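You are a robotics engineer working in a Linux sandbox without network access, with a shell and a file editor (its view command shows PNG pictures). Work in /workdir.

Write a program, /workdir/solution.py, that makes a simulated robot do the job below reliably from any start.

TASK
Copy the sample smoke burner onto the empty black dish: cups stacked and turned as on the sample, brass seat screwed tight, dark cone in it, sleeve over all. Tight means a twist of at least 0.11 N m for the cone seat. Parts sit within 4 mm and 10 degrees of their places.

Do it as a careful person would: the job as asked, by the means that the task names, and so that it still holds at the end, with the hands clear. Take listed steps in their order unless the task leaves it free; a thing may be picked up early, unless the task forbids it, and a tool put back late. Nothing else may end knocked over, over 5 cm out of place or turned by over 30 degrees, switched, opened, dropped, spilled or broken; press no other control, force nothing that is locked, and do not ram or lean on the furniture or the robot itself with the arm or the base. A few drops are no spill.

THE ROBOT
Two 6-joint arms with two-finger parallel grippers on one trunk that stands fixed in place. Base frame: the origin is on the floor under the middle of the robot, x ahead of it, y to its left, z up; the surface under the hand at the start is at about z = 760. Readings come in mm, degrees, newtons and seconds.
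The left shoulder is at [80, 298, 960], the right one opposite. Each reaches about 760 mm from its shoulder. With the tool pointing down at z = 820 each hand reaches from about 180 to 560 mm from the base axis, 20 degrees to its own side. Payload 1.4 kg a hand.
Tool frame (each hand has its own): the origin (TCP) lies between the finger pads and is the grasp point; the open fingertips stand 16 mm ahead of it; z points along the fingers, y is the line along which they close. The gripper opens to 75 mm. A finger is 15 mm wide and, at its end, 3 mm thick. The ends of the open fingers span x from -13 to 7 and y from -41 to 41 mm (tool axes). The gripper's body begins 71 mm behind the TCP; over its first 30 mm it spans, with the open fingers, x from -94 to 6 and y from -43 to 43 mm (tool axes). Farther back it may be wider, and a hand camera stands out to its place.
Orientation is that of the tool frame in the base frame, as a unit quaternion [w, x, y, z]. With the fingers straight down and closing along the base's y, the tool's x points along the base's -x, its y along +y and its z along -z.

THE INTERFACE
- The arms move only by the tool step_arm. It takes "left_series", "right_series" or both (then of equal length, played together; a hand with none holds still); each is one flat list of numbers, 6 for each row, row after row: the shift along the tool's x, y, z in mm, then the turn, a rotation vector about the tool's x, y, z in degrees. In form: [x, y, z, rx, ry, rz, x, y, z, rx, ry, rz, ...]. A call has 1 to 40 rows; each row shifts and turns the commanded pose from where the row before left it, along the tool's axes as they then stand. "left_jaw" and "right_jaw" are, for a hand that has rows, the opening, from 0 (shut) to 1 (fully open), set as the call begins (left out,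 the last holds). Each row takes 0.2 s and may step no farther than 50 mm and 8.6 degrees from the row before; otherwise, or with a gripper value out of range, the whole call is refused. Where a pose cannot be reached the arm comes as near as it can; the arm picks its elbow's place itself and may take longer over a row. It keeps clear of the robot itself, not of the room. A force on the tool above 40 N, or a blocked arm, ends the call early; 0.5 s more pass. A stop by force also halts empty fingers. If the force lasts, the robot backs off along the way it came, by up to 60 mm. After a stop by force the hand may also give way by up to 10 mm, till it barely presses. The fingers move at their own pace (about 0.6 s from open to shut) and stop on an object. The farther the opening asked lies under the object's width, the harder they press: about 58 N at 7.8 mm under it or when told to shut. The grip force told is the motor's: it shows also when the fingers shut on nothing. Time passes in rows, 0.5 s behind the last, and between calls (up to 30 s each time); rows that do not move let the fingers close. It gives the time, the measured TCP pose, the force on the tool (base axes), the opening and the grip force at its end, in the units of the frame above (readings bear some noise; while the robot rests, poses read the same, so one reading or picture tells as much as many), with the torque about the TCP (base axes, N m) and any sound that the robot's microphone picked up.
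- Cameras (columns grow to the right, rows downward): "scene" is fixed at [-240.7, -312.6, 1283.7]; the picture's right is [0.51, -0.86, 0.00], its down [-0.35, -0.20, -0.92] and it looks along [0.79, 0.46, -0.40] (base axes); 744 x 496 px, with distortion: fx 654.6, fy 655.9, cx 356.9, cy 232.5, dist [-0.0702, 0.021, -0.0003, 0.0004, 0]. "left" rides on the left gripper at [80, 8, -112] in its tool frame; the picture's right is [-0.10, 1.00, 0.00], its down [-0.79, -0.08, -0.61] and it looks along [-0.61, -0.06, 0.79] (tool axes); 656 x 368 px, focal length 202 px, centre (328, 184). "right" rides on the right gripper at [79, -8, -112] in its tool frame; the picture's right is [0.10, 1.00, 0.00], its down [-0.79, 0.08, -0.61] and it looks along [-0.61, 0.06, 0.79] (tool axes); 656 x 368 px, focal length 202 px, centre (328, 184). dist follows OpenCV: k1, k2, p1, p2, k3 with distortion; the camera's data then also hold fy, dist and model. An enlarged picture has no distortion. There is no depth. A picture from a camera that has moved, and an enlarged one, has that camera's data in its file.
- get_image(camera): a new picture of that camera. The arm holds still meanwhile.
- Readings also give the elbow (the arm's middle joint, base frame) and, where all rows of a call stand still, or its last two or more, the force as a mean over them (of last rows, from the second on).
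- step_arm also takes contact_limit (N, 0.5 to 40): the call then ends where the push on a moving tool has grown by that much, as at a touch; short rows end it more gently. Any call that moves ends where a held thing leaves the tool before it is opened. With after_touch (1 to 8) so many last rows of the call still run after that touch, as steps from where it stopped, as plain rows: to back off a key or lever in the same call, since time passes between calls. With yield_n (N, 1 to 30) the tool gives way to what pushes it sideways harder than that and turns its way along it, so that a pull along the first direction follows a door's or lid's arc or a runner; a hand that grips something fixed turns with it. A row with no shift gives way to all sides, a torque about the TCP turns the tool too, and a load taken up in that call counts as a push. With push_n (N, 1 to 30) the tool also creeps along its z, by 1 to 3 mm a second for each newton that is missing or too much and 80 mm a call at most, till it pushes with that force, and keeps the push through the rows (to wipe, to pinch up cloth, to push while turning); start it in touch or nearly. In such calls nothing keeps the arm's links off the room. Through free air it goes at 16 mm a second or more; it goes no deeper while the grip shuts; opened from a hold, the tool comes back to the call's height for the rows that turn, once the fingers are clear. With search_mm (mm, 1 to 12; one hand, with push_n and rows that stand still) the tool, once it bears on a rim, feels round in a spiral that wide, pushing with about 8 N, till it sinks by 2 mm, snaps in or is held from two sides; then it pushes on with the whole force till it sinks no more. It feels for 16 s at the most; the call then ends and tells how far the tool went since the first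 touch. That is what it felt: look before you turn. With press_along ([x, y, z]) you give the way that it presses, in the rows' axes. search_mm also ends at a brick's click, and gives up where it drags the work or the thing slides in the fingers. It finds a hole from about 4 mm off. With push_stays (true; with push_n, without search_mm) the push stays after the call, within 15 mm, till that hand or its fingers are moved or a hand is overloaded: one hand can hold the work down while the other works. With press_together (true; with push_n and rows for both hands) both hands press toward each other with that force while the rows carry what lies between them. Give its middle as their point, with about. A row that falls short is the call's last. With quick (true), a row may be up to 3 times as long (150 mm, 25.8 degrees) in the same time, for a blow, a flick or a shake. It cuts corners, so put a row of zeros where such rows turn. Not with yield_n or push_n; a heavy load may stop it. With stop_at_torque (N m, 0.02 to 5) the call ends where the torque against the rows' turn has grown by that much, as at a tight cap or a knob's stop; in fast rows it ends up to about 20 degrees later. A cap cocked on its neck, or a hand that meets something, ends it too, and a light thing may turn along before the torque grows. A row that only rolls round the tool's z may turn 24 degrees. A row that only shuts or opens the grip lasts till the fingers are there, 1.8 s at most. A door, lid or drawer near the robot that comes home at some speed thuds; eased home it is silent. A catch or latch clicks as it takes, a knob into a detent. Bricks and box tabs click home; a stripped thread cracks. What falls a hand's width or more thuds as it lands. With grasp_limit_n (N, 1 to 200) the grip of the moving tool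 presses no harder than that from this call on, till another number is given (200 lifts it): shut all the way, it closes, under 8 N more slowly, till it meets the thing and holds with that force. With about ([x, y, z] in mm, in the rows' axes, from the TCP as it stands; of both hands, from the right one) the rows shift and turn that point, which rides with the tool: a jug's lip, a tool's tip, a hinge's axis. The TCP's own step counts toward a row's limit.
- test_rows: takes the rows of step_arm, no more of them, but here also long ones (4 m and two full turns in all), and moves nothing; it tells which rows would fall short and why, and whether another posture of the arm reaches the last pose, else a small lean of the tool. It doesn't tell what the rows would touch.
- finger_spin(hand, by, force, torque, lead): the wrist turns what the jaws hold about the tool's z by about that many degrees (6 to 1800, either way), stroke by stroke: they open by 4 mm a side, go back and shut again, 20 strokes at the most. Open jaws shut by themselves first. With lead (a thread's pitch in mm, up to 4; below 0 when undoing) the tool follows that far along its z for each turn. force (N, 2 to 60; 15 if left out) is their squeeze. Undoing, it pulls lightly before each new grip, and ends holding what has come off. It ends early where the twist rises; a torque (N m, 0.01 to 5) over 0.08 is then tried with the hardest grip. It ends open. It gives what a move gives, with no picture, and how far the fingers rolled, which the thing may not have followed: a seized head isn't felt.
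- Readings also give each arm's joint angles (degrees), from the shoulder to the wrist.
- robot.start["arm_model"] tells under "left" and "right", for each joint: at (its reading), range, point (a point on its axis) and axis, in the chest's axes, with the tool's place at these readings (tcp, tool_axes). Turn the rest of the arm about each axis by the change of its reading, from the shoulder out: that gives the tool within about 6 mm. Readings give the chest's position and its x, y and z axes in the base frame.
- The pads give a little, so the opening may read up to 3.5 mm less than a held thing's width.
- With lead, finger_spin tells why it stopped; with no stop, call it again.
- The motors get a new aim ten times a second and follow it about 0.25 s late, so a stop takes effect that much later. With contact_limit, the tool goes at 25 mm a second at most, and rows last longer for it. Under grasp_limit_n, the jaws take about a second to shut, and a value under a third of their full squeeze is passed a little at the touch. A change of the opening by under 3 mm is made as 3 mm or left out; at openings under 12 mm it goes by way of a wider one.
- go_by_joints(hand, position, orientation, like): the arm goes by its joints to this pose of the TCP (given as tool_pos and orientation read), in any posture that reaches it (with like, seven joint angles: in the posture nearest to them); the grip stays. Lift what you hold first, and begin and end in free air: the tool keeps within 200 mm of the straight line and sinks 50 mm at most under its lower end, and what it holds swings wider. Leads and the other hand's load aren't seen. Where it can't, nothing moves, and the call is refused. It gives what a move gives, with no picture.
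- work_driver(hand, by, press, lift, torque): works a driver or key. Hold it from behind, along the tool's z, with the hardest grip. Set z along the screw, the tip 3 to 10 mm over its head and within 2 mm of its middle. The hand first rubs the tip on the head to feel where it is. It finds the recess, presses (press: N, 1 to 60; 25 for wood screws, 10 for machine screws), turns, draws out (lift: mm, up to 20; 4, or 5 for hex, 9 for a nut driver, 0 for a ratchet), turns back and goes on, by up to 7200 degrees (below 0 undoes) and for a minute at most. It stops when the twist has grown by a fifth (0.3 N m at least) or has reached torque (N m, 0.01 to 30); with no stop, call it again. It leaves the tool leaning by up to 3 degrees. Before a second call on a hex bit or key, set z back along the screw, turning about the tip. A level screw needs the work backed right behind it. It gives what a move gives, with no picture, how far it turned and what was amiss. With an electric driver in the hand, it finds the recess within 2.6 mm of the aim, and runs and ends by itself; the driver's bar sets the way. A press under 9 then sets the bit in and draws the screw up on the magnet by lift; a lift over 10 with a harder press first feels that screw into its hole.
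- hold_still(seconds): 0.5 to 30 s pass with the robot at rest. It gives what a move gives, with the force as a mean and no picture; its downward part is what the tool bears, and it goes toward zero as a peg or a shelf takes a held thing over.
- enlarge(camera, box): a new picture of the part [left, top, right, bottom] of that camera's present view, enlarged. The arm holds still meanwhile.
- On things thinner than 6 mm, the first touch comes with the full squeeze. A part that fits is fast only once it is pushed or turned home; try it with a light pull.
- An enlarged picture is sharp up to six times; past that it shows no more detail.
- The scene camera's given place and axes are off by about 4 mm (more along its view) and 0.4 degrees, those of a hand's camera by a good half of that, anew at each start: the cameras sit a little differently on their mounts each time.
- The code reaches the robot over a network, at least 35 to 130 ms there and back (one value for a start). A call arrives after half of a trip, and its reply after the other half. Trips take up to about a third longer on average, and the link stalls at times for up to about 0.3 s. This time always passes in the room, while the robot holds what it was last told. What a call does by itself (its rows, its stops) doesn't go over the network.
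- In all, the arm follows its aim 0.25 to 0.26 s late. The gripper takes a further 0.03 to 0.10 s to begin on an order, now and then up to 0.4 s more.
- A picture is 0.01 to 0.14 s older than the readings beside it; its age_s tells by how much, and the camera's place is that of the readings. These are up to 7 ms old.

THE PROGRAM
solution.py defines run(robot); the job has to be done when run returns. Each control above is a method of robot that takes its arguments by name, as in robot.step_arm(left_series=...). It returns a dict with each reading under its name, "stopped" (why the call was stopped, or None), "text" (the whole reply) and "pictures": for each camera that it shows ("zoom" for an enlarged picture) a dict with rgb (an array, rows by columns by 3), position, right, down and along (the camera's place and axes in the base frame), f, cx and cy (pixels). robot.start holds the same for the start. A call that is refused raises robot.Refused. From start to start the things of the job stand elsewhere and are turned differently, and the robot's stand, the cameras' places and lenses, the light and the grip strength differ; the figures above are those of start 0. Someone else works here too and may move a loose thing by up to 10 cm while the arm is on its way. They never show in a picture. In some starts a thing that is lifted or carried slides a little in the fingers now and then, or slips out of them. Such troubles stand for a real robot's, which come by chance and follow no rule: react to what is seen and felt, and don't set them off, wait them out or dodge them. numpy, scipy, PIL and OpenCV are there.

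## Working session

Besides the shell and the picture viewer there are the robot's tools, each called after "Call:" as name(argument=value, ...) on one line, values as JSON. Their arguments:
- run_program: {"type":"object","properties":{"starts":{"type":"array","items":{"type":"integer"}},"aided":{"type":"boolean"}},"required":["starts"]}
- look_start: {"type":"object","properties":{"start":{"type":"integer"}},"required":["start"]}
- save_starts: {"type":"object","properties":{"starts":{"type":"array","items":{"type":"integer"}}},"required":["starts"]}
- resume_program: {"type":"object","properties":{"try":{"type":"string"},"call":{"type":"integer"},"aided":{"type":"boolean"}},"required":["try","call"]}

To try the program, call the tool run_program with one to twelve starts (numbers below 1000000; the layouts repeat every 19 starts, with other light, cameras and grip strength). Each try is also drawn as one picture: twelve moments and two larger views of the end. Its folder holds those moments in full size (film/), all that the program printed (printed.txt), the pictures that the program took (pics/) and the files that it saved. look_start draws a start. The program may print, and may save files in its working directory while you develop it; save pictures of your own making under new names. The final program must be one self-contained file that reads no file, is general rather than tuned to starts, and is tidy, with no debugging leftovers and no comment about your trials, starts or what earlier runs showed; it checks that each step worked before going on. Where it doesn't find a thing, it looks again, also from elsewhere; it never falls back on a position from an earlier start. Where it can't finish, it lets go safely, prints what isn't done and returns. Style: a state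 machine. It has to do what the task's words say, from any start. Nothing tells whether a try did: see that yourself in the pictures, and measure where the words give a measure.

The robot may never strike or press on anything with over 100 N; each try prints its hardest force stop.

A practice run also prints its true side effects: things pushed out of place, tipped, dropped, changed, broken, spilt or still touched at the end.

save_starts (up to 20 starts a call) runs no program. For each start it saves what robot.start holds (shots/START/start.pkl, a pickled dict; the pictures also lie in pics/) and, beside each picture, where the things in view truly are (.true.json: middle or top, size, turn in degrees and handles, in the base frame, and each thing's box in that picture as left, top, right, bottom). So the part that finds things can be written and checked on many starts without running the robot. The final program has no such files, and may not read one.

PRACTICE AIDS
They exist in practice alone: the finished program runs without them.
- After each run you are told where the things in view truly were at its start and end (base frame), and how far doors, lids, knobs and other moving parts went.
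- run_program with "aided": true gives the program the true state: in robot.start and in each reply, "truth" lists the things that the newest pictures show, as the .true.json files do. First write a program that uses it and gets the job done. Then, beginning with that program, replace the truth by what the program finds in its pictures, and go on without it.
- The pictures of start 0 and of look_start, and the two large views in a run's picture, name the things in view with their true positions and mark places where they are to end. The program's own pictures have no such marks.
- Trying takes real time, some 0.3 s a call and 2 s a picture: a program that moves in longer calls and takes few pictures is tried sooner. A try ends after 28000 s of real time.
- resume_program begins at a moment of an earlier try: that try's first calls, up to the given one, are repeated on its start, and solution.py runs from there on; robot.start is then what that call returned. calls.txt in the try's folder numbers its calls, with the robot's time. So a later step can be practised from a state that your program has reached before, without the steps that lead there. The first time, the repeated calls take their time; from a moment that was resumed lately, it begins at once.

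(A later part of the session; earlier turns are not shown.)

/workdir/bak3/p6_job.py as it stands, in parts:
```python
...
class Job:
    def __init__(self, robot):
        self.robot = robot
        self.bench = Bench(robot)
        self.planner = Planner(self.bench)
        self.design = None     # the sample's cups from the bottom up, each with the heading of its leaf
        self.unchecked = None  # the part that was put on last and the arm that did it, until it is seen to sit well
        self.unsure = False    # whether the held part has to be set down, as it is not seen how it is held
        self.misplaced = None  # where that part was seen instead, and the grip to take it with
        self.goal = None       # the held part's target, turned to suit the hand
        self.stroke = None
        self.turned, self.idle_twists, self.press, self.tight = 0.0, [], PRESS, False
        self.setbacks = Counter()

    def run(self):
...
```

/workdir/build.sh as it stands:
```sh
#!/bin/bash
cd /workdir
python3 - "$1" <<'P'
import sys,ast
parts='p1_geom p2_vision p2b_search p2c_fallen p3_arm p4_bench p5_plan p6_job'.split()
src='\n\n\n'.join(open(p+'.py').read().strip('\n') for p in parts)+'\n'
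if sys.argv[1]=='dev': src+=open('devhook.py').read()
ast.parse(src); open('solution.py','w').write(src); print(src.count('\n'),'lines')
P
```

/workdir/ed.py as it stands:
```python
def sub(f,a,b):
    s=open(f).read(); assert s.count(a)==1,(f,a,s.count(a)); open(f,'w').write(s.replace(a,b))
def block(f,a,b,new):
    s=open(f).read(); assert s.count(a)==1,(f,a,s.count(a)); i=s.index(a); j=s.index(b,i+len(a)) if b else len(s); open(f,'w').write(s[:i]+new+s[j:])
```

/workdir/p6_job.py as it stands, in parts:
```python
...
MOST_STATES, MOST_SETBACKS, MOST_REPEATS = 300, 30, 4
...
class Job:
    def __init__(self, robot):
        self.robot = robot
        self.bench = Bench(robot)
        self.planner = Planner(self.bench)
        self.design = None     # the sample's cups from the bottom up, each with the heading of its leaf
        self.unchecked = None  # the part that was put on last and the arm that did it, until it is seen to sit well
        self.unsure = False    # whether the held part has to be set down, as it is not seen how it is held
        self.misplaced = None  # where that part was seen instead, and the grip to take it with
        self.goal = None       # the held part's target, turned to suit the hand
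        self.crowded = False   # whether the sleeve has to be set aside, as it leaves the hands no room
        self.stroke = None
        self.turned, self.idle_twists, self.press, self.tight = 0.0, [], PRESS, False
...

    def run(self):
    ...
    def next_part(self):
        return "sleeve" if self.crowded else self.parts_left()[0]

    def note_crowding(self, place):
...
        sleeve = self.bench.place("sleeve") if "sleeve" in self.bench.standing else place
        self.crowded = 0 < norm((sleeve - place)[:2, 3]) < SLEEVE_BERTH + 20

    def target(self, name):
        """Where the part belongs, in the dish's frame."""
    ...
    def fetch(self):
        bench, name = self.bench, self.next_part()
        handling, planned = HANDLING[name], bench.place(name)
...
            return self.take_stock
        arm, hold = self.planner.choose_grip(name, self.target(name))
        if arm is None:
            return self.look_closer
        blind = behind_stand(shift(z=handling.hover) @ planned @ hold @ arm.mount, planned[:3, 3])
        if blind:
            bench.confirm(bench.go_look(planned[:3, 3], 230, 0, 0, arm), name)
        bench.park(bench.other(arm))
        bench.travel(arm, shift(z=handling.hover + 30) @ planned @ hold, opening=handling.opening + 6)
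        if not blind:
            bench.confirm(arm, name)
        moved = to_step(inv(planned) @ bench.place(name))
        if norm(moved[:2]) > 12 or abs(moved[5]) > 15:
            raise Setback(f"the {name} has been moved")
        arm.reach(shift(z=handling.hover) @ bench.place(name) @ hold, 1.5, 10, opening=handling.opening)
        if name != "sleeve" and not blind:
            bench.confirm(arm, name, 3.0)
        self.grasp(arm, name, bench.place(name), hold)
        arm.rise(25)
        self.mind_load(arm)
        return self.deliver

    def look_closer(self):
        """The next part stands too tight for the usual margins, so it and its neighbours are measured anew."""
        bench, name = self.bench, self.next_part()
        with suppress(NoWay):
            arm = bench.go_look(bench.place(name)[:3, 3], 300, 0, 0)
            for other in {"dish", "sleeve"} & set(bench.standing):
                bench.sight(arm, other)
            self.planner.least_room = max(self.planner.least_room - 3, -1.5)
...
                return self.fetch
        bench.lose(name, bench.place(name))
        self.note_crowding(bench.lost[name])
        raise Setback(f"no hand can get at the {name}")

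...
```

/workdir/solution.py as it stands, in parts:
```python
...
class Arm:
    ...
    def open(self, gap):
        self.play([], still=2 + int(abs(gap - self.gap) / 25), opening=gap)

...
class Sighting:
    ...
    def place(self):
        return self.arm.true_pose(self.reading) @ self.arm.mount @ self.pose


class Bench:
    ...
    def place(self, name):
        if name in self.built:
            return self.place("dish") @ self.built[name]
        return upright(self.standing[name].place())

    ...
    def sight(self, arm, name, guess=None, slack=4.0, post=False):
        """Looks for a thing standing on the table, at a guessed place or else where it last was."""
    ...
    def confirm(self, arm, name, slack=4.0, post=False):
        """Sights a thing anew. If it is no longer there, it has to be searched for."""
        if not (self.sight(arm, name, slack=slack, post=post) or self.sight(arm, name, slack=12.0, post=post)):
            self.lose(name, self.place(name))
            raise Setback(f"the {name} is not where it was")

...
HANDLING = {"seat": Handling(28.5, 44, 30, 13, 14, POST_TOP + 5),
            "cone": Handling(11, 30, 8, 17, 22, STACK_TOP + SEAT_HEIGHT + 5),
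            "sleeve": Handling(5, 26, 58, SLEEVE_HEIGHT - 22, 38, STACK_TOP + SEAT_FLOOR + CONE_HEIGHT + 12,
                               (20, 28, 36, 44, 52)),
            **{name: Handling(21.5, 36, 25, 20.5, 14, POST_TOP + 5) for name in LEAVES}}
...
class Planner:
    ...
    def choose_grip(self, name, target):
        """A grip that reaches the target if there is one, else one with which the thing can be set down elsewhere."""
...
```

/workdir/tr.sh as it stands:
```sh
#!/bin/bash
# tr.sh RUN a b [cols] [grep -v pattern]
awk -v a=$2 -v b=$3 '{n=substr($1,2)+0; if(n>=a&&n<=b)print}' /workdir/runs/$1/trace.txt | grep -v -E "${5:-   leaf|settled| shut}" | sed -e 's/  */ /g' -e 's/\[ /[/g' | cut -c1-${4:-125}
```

Call:
run_program(starts=[53,51,12,17])

```text
start 53: the program ran to its end; ended at 1028 s after 688 calls; force stops 0; side effects: none; picture: runs/033_start53/film.png
truly, at the start (base frame, mm): burner dish middle [485.0, -25.0, 809.0], turned -99.0 degrees; large leaf cup middle [346.0, -9.0, 772.0], turned 77.0 degrees; medium leaf cup middle [360.0, 206.0, 772.0], turned -133.0 degrees; small leaf cup middle [428.0, 131.0, 772.0], turned 30.0 degrees; backflow cone middle [354.0, -228.0, 776.0], turned 170.0 degrees; wind sleeve middle [484.0, -238.0, 830.0], turned -102.0 degrees; cone seat middle [347.0, -83.0, 769.0], turned -157.0 degrees; incense cone middle [634.0, -198.0, 783.0], turned -30.0 degrees; incense cone middle [632.0, -218.0, 783.0], turned -70.0 degrees; incense cone middle [630.0, -237.0, 783.0], turned -110.0 degrees; tub lid middle [660.0, -230.0, 817.0], turned 85.0 degrees; incense cone middle [629.0, -256.0, 783.0], turned -150.0 degrees; incense cone middle [653.0, -200.0, 783.0], turned 170.0 degrees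; reject bowl middle [655.0, -50.0, 794.0], turned 90.0 degrees; packed tub middle [660.0, -230.0, 789.0], turned 85.0 degrees; broken cone middle [649.0, -41.0, 781.0], turned 140.0 degrees
truly, at the end (base frame, mm): burner dish middle [437.0, 37.0, 809.0], turned -98.0 degrees; large leaf cup middle [434.0, 18.0, 790.0], turned -98.0 degrees; medium leaf cup middle [420.0, 40.0, 814.0], turned 171.0 degrees; small leaf cup middle [439.0, 51.0, 838.0], turned 81.0 degrees; backflow cone middle [354.0, -228.0, 776.0], turned 170.0 degrees; wind sleeve middle [320.0, -302.0, 830.0], turned -107.0 degrees; cone seat middle [437.0, 37.0, 859.0], turned 158.0 degrees; sample burner middle [550.0, 168.0, 846.0], turned -98.0 degrees; incense cone middle [629.0, -256.0, 783.0], turned -150.0 degrees; incense cone middle [630.0, -237.0, 783.0], turned -110.0 degrees
truly, parts that move: ink pad lid turns from 0 (shut) to 170 (open) degrees: -0 at the start, -0 to -0 on the way, -0 at the end
#82 read_dish: the dish is not where it was
#112 STAGED sleeve (np.float64(184.63227993351902), 240, 'cone')
#280 STAGED seat teal cup [-1.2 -1.6  5.1]
#602 twist on the seat (N m): 0.09 0.10 0.17 0.15 0.17 0.19
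#613 look_closer: the cone is not where it was
#631 look_closer: the cone is not where it was
#649 look_closer: the cone is not where it was
#667 look_closer: the cone is not where it was
#685 look_closer: the cone is not where it was
#688 not done: the cone is not in its place; the sleeve is not in its place

start 51: the program ran to its end; ended at 1354 s after 878 calls; force stops 0; side effects: none; picture: runs/033_start51/film.png
truly, at the start (base frame, mm): burner dish middle [450.0, 48.0, 809.0], turned -90.0 degrees; large leaf cup middle [305.0, -5.0, 772.0], turned -168.0 degrees; medium leaf cup middle [315.0, 190.0, 772.0], turned -144.0 degrees; small leaf cup middle [413.0, -269.0, 772.0], turned -92.0 degrees; backflow cone middle [307.0, 77.0, 776.0], turned 31.0 degrees; wind sleeve middle [454.0, -113.0, 830.0], turned 93.0 degrees; cone seat middle [308.0, -134.0, 769.0], turned -9.0 degrees; sample burner middle [475.0, 201.0, 846.0], turned -88.0 degrees; incense cone middle [584.0, -148.0, 783.0], turned -30.0 degrees; reject bowl middle [605.0, 0.0, 794.0], turned 90.0 degrees; incense cone middle [582.0, -168.0, 783.0], turned -70.0 degrees; broken cone middle [599.0, 9.0, 781.0], turned 140.0 degrees; tub lid middle [610.0, -180.0, 817.0], turned 85.0 degrees; incense cone middle [580.0, -187.0, 783.0], turned -110.0 degrees; broken cone middle [609.0, -10.0, 779.0], turned 90.0 degrees; incense cone middle [579.0, -206.0, 783.0], turned -150.0 degrees
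truly, at the end (base frame, mm): burner dish middle [448.0, 46.0, 809.0], turned -93.0 degrees; large leaf cup middle [447.0, 26.0, 790.0], turned -93.0 degrees; medium leaf cup middle [431.0, 46.0, 814.0], turned 178.0 degrees; small leaf cup middle [449.0, 59.0, 838.0], turned 87.0 degrees; backflow cone middle [448.0, 46.0, 880.0], turned -13.0 degrees; wind sleeve middle [447.0, 45.0, 838.0], turned 107.0 degrees; cone seat middle [448.0, 46.0, 859.0], turned 32.0 degrees; sample burner middle [475.0, 201.0, 846.0], turned -88.0 degrees; incense cone middle [579.0, -206.0, 783.0], turned -150.0 degrees; incense cone middle [580.0, -187.0, 783.0], turned -110.0 degrees; incense cone middle [632.0, -432.0, 782.0], turned 30.0 degrees; incense cone middle [598.0, -208.0, 783.0], turned 50.0 degrees; tub lid middle [610.0, -180.0, 817.0], turned 85.0 degrees; incense cone middle [635.0, -453.0, 778.0], turned -112.0 degrees; incense cone middle [582.0, -168.0, 783.0], turned -70.0 degrees; incense cone middle [600.0, -189.0, 783.0], turned 90.0 degrees
truly, parts that move: ink pad lid turns from 0 (shut) to 170 (open) degrees: -0 at the start, -0 to -0 on the way, -0 at the end
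#99 STAGED sleeve (np.float64(63.1407547701405), 0, 'seat')
#285 look_closer: no hand can get at the seat
#339 STAGED seat green cup [ 0.3 -1.1  7.0]
#666 twist on the seat (N m): 0.01 -0.02 0.07 0.05 0.12 0.09 0.10 0.09 0.13 0.18 0.12 0.16
#683 twist on the seat (N m): 0.13 0.16 0.18
#703 STAGED cone pink cup [ 0.4 -1.9 12.7]
#720 pick_up: no hand can get at the fallen cone
#878 the burner is built

start 12: the program ran to its end; ended at 1238 s after 788 calls; force stops 0; side effects: none; picture: runs/033_start12/film.png
truly, at the start (base frame, mm): burner dish middle [449.0, 1.0, 809.0], turned -89.0 degrees; large leaf cup middle [318.0, -121.0, 772.0], turned 10.0 degrees; medium leaf cup middle [293.0, 143.0, 772.0], turned -68.0 degrees; small leaf cup middle [301.0, 20.0, 772.0], turned -124.0 degrees; backflow cone middle [329.0, -50.0, 776.0], turned -132.0 degrees; wind sleeve middle [446.0, -167.0, 830.0], turned 98.0 degrees; cone seat middle [310.0, -231.0, 769.0], turned -168.0 degrees; sample burner middle [485.0, 157.0, 846.0], turned -89.0 degrees; incense cone middle [584.0, -198.0, 783.0], turned -30.0 degrees; incense cone middle [582.0, -218.0, 783.0], turned -70.0 degrees; tub lid middle [610.0, -230.0, 817.0], turned 85.0 degrees; incense cone middle [580.0, -237.0, 783.0], turned -110.0 degrees; incense cone middle [579.0, -256.0, 783.0], turned -150.0 degrees; incense cone middle [603.0, -200.0, 783.0], turned 170.0 degrees; reject bowl middle [605.0, -50.0, 794.0], turned 90.0 degrees; incense cone middle [601.0, -219.0, 783.0], turned 130.0 degrees
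truly, at the end (base frame, mm): burner dish middle [402.0, 4.0, 809.0], turned -92.0 degrees; large leaf cup middle [401.0, -16.0, 790.0], turned -92.0 degrees; medium leaf cup middle [384.0, 4.0, 814.0], turned 178.0 degrees; small leaf cup middle [402.0, 17.0, 838.0], turned 88.0 degrees; backflow cone middle [402.0, 3.0, 880.0], turned -54.0 degrees; wind sleeve middle [400.0, 3.0, 838.0], turned 114.0 degrees; cone seat middle [402.0, 4.0, 859.0], turned -15.0 degrees; sample burner middle [485.0, 157.0, 846.0], turned -89.0 degrees; incense cone middle [579.0, -256.0, 783.0], turned -150.0 degrees; incense cone middle [580.0, -237.0, 783.0], turned -110.0 degrees; tub lid middle [610.0, -230.0, 817.0], turned 85.0 degrees; incense cone middle [598.0, -258.0, 783.0], turned 50.0 degrees; incense cone middle [582.0, -218.0, 783.0], turned -70.0 degrees; incense cone middle [600.0, -239.0, 783.0], turned 90.0 degrees; incense cone middle [584.0, -198.0, 783.0], turned -30.0 degrees; packed tub middle [610.0, -230.0, 789.0], turned 85.0 degrees
truly, parts that move: ink pad lid turns from 0 (shut) to 170 (open) degrees: -0 at the start, -0 to -0 on the way, -0 at the end
#94 read_dish: the dish is not where it was
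#122 STAGED sleeve (np.float64(65.7915076784776), 30, 'seat')
#290 STAGED seat green cup [-1.5  1.7  5.9]
#602 twist on the seat (N m): 0.04 0.11 0.08 0.15 0.13 0.14 0.14 0.17 0.17
#628 STAGED cone teal cup [-2.3 -0.8  5.0]
#788 the burner is built

start 17: the program ran to its end; ended at 1061 s after 708 calls; force stops 0; side effects: none; picture: runs/033_start17/film.png
truly, at the start (base frame, mm): burner dish middle [430.0, 43.0, 809.0], turned -86.0 degrees; large leaf cup middle [300.0, -46.0, 772.0], turned -74.0 degrees; medium leaf cup middle [337.0, 225.0, 772.0], turned 33.0 degrees; small leaf cup middle [289.0, 84.0, 772.0], turned -96.0 degrees; backflow cone middle [457.0, -63.0, 776.0], turned 53.0 degrees; wind sleeve middle [458.0, -194.0, 830.0], turned -178.0 degrees; cone seat middle [346.0, -243.0, 769.0], turned -146.0 degrees; sample burner middle [458.0, 217.0, 846.0], turned -92.0 degrees; tub lid middle [610.0, -180.0, 817.0], turned 85.0 degrees; incense cone middle [582.0, -168.0, 783.0], turned -70.0 degrees; incense cone middle [584.0, -148.0, 783.0], turned -30.0 degrees; incense cone middle [580.0, -187.0, 783.0], turned -110.0 degrees; incense cone middle [579.0, -206.0, 783.0], turned -150.0 degrees; incense cone middle [601.0, -169.0, 783.0], turned 130.0 degrees; incense cone middle [603.0, -150.0, 783.0], turned 170.0 degrees; incense cone middle [600.0, -189.0, 783.0], turned 90.0 degrees
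truly, at the end (base frame, mm): burner dish middle [430.0, 45.0, 809.0], turned -86.0 degrees; large leaf cup middle [431.0, 25.0, 790.0], turned -86.0 degrees; medium leaf cup middle [413.0, 44.0, 814.0], turned -177.0 degrees; small leaf cup middle [430.0, 59.0, 838.0], turned 93.0 degrees; backflow cone middle [457.0, -63.0, 776.0], turned 53.0 degrees; wind sleeve middle [433.0, -140.0, 830.0], turned -174.0 degrees; cone seat middle [430.0, 45.0, 859.0], turned -40.0 degrees; sample burner middle [458.0, 217.0, 846.0], turned -92.0 degrees; incense cone middle [579.0, -206.0, 783.0], turned -150.0 degrees; incense cone middle [580.0, -187.0, 783.0], turned -110.0 degrees; incense cone middle [632.0, -432.0, 782.0], turned 30.0 degrees; incense cone middle [598.0, -208.0, 783.0], turned 50.0 degrees; tub lid middle [610.0, -180.0, 817.0], turned 85.0 degrees; incense cone middle [635.0, -453.0, 778.0], turned -112.0 degrees; incense cone middle [582.0, -168.0, 783.0], turned -70.0 degrees; incense cone middle [600.0, -189.0, 783.0], turned 90.0 degrees
truly, parts that move: ink pad lid turns from 0 (shut) to 170 (open) degrees: -0 at the start, -0 to -0 on the way, -0 at the end
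#99 STAGED sleeve (np.float64(60.136512446368734), 255, 'cone')
#273 STAGED seat teal cup [0.3 0.7 5.4]
#621 twist on the seat (N m): 0.08 0.10 0.15 0.13 0.18 0.20
#633 look_closer: the cone is not where it was
#651 look_closer: the cone is not where it was
#669 look_closer: the cone is not where it was
#687 look_closer: the cone is not where it was
#705 look_closer: the cone is not where it was
#708 not done: the cone is not in its place; the sleeve is not in its place
```

```bash
cd /workdir && python3 - <<'P'
from ed import *
sub('p6_job.py','''            bench.confirm(arm, name)
            self.planner.least_room = max(self.planner.least_room - 3, -1.5)
            if self.planner.choose_grip(name, self.target(name))[0] is not None:
''','''            self.planner.least_room = max(self.planner.least_room - 3, -1.5)
            if bench.sight(arm, name, slack=8.0) and self.planner.choose_grip(name, self.target(name))[0] is not None:
''')
sub('p6_job.py','''        bench, name = self.bench, self.next_part()
        handling, planned = HANDLING[name], bench.place(name)
''','''        bench, name = self.bench, self.next_part()
        handling, planned = HANDLING[name], bench.place(name)
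        self.fetches[name] += 1
        if self.fetches[name] == MOST_REPEATS:
            self.note_crowding(planned)
            return self.take_stock
''')
sub('p6_job.py','''        self.setbacks = Counter()
''','''        self.setbacks, self.fetches = Counter(), Counter()
''')
sub('p6_job.py','''        """After no hand has found room at a place: is the sleeve near enough to be to blame?"""
''','''        """After the hands have failed at a place: is the sleeve near enough to be to blame?"""
''')
P
./tr.sh 033_start17 625 636 130 "   leaf|settled|cand|scene"; ./tr.sh 033_start51 703 790 110 "   leaf|settled|cand|scene| view| NO |lower|dish OK" | grep -E "examine|righting|>>|shut|spot|==" | head -24; sed -i "s/^STAGE_SLEEVE, STAGE_DROP = .*/STAGE_SLEEVE, STAGE_DROP = True, ()/" e10.py; ./build.sh dev && cat e10.py >> solution.py && python3 -c "import ast;ast.parse(open('solution.py').read())"; awk 'length>120' p[1-6]*.py
```

```text
#625 == fetch t 990
#625 == look_closer t 990
#630 r dish OK sup 0.93 n86 col 0.04 d [-0.5 1.1 -0.4 -0.0] at [428.9 45.7 759.6] h 5 lean 0.3 
#631 r sleeve OK sup 0.69 n204 col 0.72 d [-2.0 0.8 -0.1 0.1] at [432.5 -139.1 759.9] h -1 lean 0.2 
#632 r cone NO sup 0.58 n60 col 0.29 d [0.6 0.2 0.2 0.0] at [456.7 -61.9 760.2] h -5 lean 0.2 
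#633 r cone NO sup 0.51 n60 col 0.29 d [0.6 0.3 0.1 0.0] at [456.8 -61.8 760.1] h -5 lean 0.3 
#633 >> look_closer: the cone is not where it was
#633 == recover t 1002
#635 == search t 1006
#703 >> STAGED cone pink cup [0.4 -1.9 12.7]
#705 == search t 1092
#720 examine cone [525.2 23.0 770.0] True [530.9 19.4 764.6] lean 72 lying
#720 == pick_up t 1119
#720 >> pick_up: no hand can get at the fallen cone
#720 == recover t 1119
#722 == search t 1125
#734 examine cone [526.9 23.4 770.0] False [530.9 19.4 764.6] lean 72 
#738 examine cone [550.9 137.4 770.0] False [530.9 19.4 764.6] lean 72 
#740 examine cone [447.2 14.1 794.3] False [530.9 19.4 764.6] lean 72 
#742 examine cone [419.2 48.8 818.3] False [530.9 19.4 764.6] lean 72 
#748 examine cone [450.7 74.0 842.3] True [453.3 73.6 836.5] lean 1 lying
#748 == pick_up t 1176
#748 righting right rel 27 tool 27
#764 r shut 14.1
#765 == set_aside t 1210
#765 spot [319.2 -58.0 760.0] h -40 lean 0
#778 == search t 1230
2523 lines
```

Call:
run_program(starts=[17,53,16,8])

```text
start 17: the program ran to its end; ended at 973 s after 674 calls; force stops 0; side effects: none; picture: runs/034_start17/film.png
truly, at the start (base frame, mm): burner dish middle [430.0, 43.0, 809.0], turned -86.0 degrees; large leaf cup middle [300.0, -46.0, 772.0], turned -74.0 degrees; medium leaf cup middle [337.0, 225.0, 772.0], turned 33.0 degrees; small leaf cup middle [289.0, 84.0, 772.0], turned -96.0 degrees; backflow cone middle [457.0, -63.0, 776.0], turned 53.0 degrees; wind sleeve middle [458.0, -194.0, 830.0], turned -178.0 degrees; cone seat middle [346.0, -243.0, 769.0], turned -146.0 degrees; sample burner middle [458.0, 217.0, 846.0], turned -92.0 degrees; tub lid middle [610.0, -180.0, 817.0], turned 85.0 degrees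; incense cone middle [582.0, -168.0, 783.0], turned -70.0 degrees; incense cone middle [584.0, -148.0, 783.0], turned -30.0 degrees; incense cone middle [580.0, -187.0, 783.0], turned -110.0 degrees; incense cone middle [579.0, -206.0, 783.0], turned -150.0 degrees; incense cone middle [601.0, -169.0, 783.0], turned 130.0 degrees; incense cone middle [603.0, -150.0, 783.0], turned 170.0 degrees; incense cone middle [600.0, -189.0, 783.0], turned 90.0 degrees
truly, at the end (base frame, mm): burner dish middle [431.0, 44.0, 809.0], turned -86.0 degrees; large leaf cup middle [433.0, 24.0, 790.0], turned -87.0 degrees; medium leaf cup middle [414.0, 43.0, 814.0], turned -178.0 degrees; small leaf cup middle [430.0, 58.0, 838.0], turned 93.0 degrees; backflow cone middle [431.0, 45.0, 880.0], turned 62.0 degrees; wind sleeve middle [430.0, 43.0, 838.0], turned -148.0 degrees; cone seat middle [431.0, 44.0, 859.0], turned -68.0 degrees; sample burner middle [458.0, 217.0, 846.0], turned -92.0 degrees; incense cone middle [579.0, -206.0, 783.0], turned -150.0 degrees; incense cone middle [580.0, -187.0, 783.0], turned -110.0 degrees; incense cone middle [632.0, -432.0, 782.0], turned 30.0 degrees; incense cone middle [598.0, -208.0, 783.0], turned 50.0 degrees; tub lid middle [610.0, -180.0, 817.0], turned 85.0 degrees; incense cone middle [635.0, -453.0, 778.0], turned -112.0 degrees; incense cone middle [582.0, -168.0, 783.0], turned -70.0 degrees; incense cone middle [600.0, -189.0, 783.0], turned 90.0 degrees
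truly, parts that move: ink pad lid turns from 0 (shut) to 170 (open) degrees: -0 at the start, -0 to -0 on the way, -0 at the end
#97 STAGED sleeve (np.float64(60.15682193762128), 255, 'cone')
#529 twist on the seat (N m): 0.10 0.14 0.11 0.10 0.17 0.17
#540 look_closer: no hand can get at the cone
#674 the burner is built

start 53: the program ran to its end; ended at 873 s after 619 calls; force stops 0; side effects: none; picture: runs/034_start53/film.png
truly, at the start (base frame, mm): burner dish middle [485.0, -25.0, 809.0], turned -99.0 degrees; large leaf cup middle [346.0, -9.0, 772.0], turned 77.0 degrees; medium leaf cup middle [360.0, 206.0, 772.0], turned -133.0 degrees; small leaf cup middle [428.0, 131.0, 772.0], turned 30.0 degrees; backflow cone middle [354.0, -228.0, 776.0], turned 170.0 degrees; wind sleeve middle [484.0, -238.0, 830.0], turned -102.0 degrees; cone seat middle [347.0, -83.0, 769.0], turned -157.0 degrees; incense cone middle [634.0, -198.0, 783.0], turned -30.0 degrees; incense cone middle [632.0, -218.0, 783.0], turned -70.0 degrees; incense cone middle [630.0, -237.0, 783.0], turned -110.0 degrees; tub lid middle [660.0, -230.0, 817.0], turned 85.0 degrees; incense cone middle [629.0, -256.0, 783.0], turned -150.0 degrees; incense cone middle [653.0, -200.0, 783.0], turned 170.0 degrees; reject bowl middle [655.0, -50.0, 794.0], turned 90.0 degrees; packed tub middle [660.0, -230.0, 789.0], turned 85.0 degrees; broken cone middle [649.0, -41.0, 781.0], turned 140.0 degrees
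truly, at the end (base frame, mm): burner dish middle [486.0, -26.0, 809.0], turned -98.0 degrees; large leaf cup middle [483.0, -46.0, 790.0], turned -98.0 degrees; medium leaf cup middle [469.0, -24.0, 814.0], turned 171.0 degrees; small leaf cup middle [489.0, -13.0, 838.0], turned 80.0 degrees; backflow cone middle [486.0, -27.0, 880.0], turned -157.0 degrees; wind sleeve middle [484.0, -27.0, 838.0], turned -85.0 degrees; cone seat middle [486.0, -26.0, 859.0], turned -147.0 degrees; sample burner middle [550.0, 168.0, 846.0], turned -98.0 degrees; incense cone middle [629.0, -256.0, 783.0], turned -150.0 degrees; incense cone middle [630.0, -237.0, 783.0], turned -110.0 degrees
truly, parts that move: ink pad lid turns from 0 (shut) to 170 (open) degrees: -0 at the start, -0 to -0 on the way, -0 at the end
#97 STAGED sleeve (np.float64(1045.2487122598754), 0, 'cone')
#503 twist on the seat (N m): 0.10 0.10 0.10 0.16 0.13 0.13 0.19 0.19
#619 the burner is built

start 16: the program ran to its end; ended at 944 s after 650 calls; force stops 0; side effects: none; picture: runs/034_start16/film.png
truly, at the start (base frame, mm): burner dish middle [400.0, -52.0, 809.0], turned -90.0 degrees; large leaf cup middle [226.0, -125.0, 772.0], turned -88.0 degrees; medium leaf cup middle [280.0, 118.0, 772.0], turned -126.0 degrees; small leaf cup middle [277.0, -42.0, 772.0], turned -90.0 degrees; backflow cone middle [266.0, 20.0, 776.0], turned -143.0 degrees; wind sleeve middle [330.0, -201.0, 830.0], turned -89.0 degrees; cone seat middle [356.0, -297.0, 769.0], turned -83.0 degrees; sample burner middle [414.0, 106.0, 846.0], turned -86.0 degrees; tub lid middle [560.0, -280.0, 817.0], turned 85.0 degrees; incense cone middle [534.0, -248.0, 783.0], turned -30.0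 degrees; incense cone middle [532.0, -268.0, 783.0], turned -70.0 degrees; incense cone middle [530.0, -287.0, 783.0], turned -110.0 degrees; incense cone middle [528.0, -306.0, 783.0], turned -150.0 degrees; incense cone middle [553.0, -250.0, 783.0], turned 170.0 degrees; incense cone middle [551.0, -269.0, 783.0], turned 130.0 degrees; incense cone middle [549.0, -289.0, 783.0], turned 90.0 degrees
truly, at the end (base frame, mm): burner dish middle [404.0, -51.0, 809.0], turned -92.0 degrees; large leaf cup middle [403.0, -71.0, 790.0], turned -92.0 degrees; medium leaf cup middle [387.0, -50.0, 814.0], turned 177.0 degrees; small leaf cup middle [404.0, -37.0, 838.0], turned 87.0 degrees; backflow cone middle [404.0, -50.0, 880.0], turned -119.0 degrees; wind sleeve middle [403.0, -51.0, 838.0], turned -55.0 degrees; cone seat middle [404.0, -51.0, 859.0], turned -31.0 degrees; incense cone middle [528.0, -306.0, 783.0], turned -150.0 degrees; incense cone middle [530.0, -287.0, 783.0], turned -110.0 degrees; tub lid middle [560.0, -280.0, 817.0], turned 85.0 degrees; incense cone middle [532.0, -268.0, 783.0], turned -70.0 degrees; incense cone middle [548.0, -308.0, 783.0], turned 50.0 degrees; incense cone middle [549.0, -289.0, 783.0], turned 90.0 degrees; incense cone middle [534.0, -248.0, 783.0], turned -30.0 degrees; sample burner middle [414.0, 106.0, 846.0], turned -86.0 degrees; packed tub middle [560.0, -280.0, 789.0], turned 85.0 degrees
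truly, parts that move: ink pad lid turns from 0 (shut) to 170 (open) degrees: -0 at the start, -0 to -0 on the way, -0 at the end
#98 STAGED sleeve (np.float64(30.106057614467417), 120, 'seat')
#168 fetch: the teal cup is not where it was
#274 look_closer: no hand can get at the seat
#546 twist on the seat (N m): 0.09 0.07 0.14 0.14 0.15 0.14 0.10 0.22 0.13 0.23 0.24
#650 the burner is built

start 8: the program ran to its end; ended at 989 s after 678 calls; force stops 0; side effects: none; picture: runs/034_start8/film.png
truly, at the start (base frame, mm): burner dish middle [442.0, -2.0, 809.0], turned -88.0 degrees; large leaf cup middle [303.0, -61.0, 772.0], turned 44.0 degrees; medium leaf cup middle [331.0, 117.0, 772.0], turned -12.0 degrees; small leaf cup middle [306.0, 42.0, 772.0], turned -79.0 degrees; backflow cone middle [363.0, 170.0, 776.0], turned -10.0 degrees; wind sleeve middle [450.0, -157.0, 830.0], turned 87.0 degrees; cone seat middle [323.0, -157.0, 769.0], turned -1.0 degrees; sample burner middle [472.0, 164.0, 846.0], turned -86.0 degrees; incense cone middle [584.0, -198.0, 783.0], turned -30.0 degrees; incense cone middle [582.0, -218.0, 783.0], turned -70.0 degrees; reject bowl middle [605.0, -50.0, 794.0], turned 90.0 degrees; broken cone middle [599.0, -41.0, 781.0], turned 140.0 degrees; incense cone middle [580.0, -237.0, 783.0], turned -110.0 degrees; tub lid middle [610.0, -230.0, 817.0], turned 85.0 degrees; broken cone middle [609.0, -60.0, 779.0], turned 90.0 degrees; incense cone middle [578.0, -256.0, 783.0], turned -150.0 degrees
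truly, at the end (base frame, mm): burner dish middle [445.0, -2.0, 809.0], turned -89.0 degrees; large leaf cup middle [445.0, -22.0, 790.0], turned -89.0 degrees; medium leaf cup middle [428.0, -2.0, 814.0], turned 178.0 degrees; small leaf cup middle [445.0, 12.0, 838.0], turned 90.0 degrees; backflow cone middle [445.0, -3.0, 880.0], turned -37.0 degrees; wind sleeve middle [443.0, -3.0, 838.0], turned 121.0 degrees; cone seat middle [445.0, -2.0, 859.0], turned 29.0 degrees; sample burner middle [472.0, 164.0, 846.0], turned -86.0 degrees; incense cone middle [578.0, -256.0, 783.0], turned -150.0 degrees; incense cone middle [580.0, -237.0, 783.0], turned -110.0 degrees; tub lid middle [610.0, -230.0, 817.0], turned 85.0 degrees; incense cone middle [598.0, -258.0, 783.0], turned 50.0 degrees; incense cone middle [582.0, -218.0, 783.0], turned -70.0 degrees; incense cone middle [599.0, -239.0, 783.0], turned 90.0 degrees; incense cone middle [584.0, -198.0, 783.0], turned -30.0 degrees; packed tub middle [610.0, -230.0, 789.0], turned 85.0 degrees
truly, parts that move: ink pad lid turns from 0 (shut) to 170 (open) degrees: -0 at the start, -0 to -0 on the way, -0 at the end
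#87 read_dish: the sleeve has been moved
#112 STAGED sleeve (np.float64(70.24768836804147), 345, 'seat')
#275 look_closer: no hand can get at the seat
#562 twist on the seat (N m): 0.04 0.07 0.17 0.11 0.14 0.17 0.20
#678 the burner is built
```

```bash
cd /workdir && ./build.sh && python3 lint.py; awk 'length>120' solution.py | wc -l; grep -n -i -E "staged|dev hook|pickle|truth|imwrite|start [0-9]|trial|earlier run|debug|todo" solution.py; cp solution.py bak3/solution_035.py; mkdir -p bak4 && cp p[1-6]*.py bak4/; diff bak3/solution_028.py solution.py | grep -c '^>'
```

```text
2432 lines
unused ['__init__']
undefined set()
blank3 [] [15]
0
74
```

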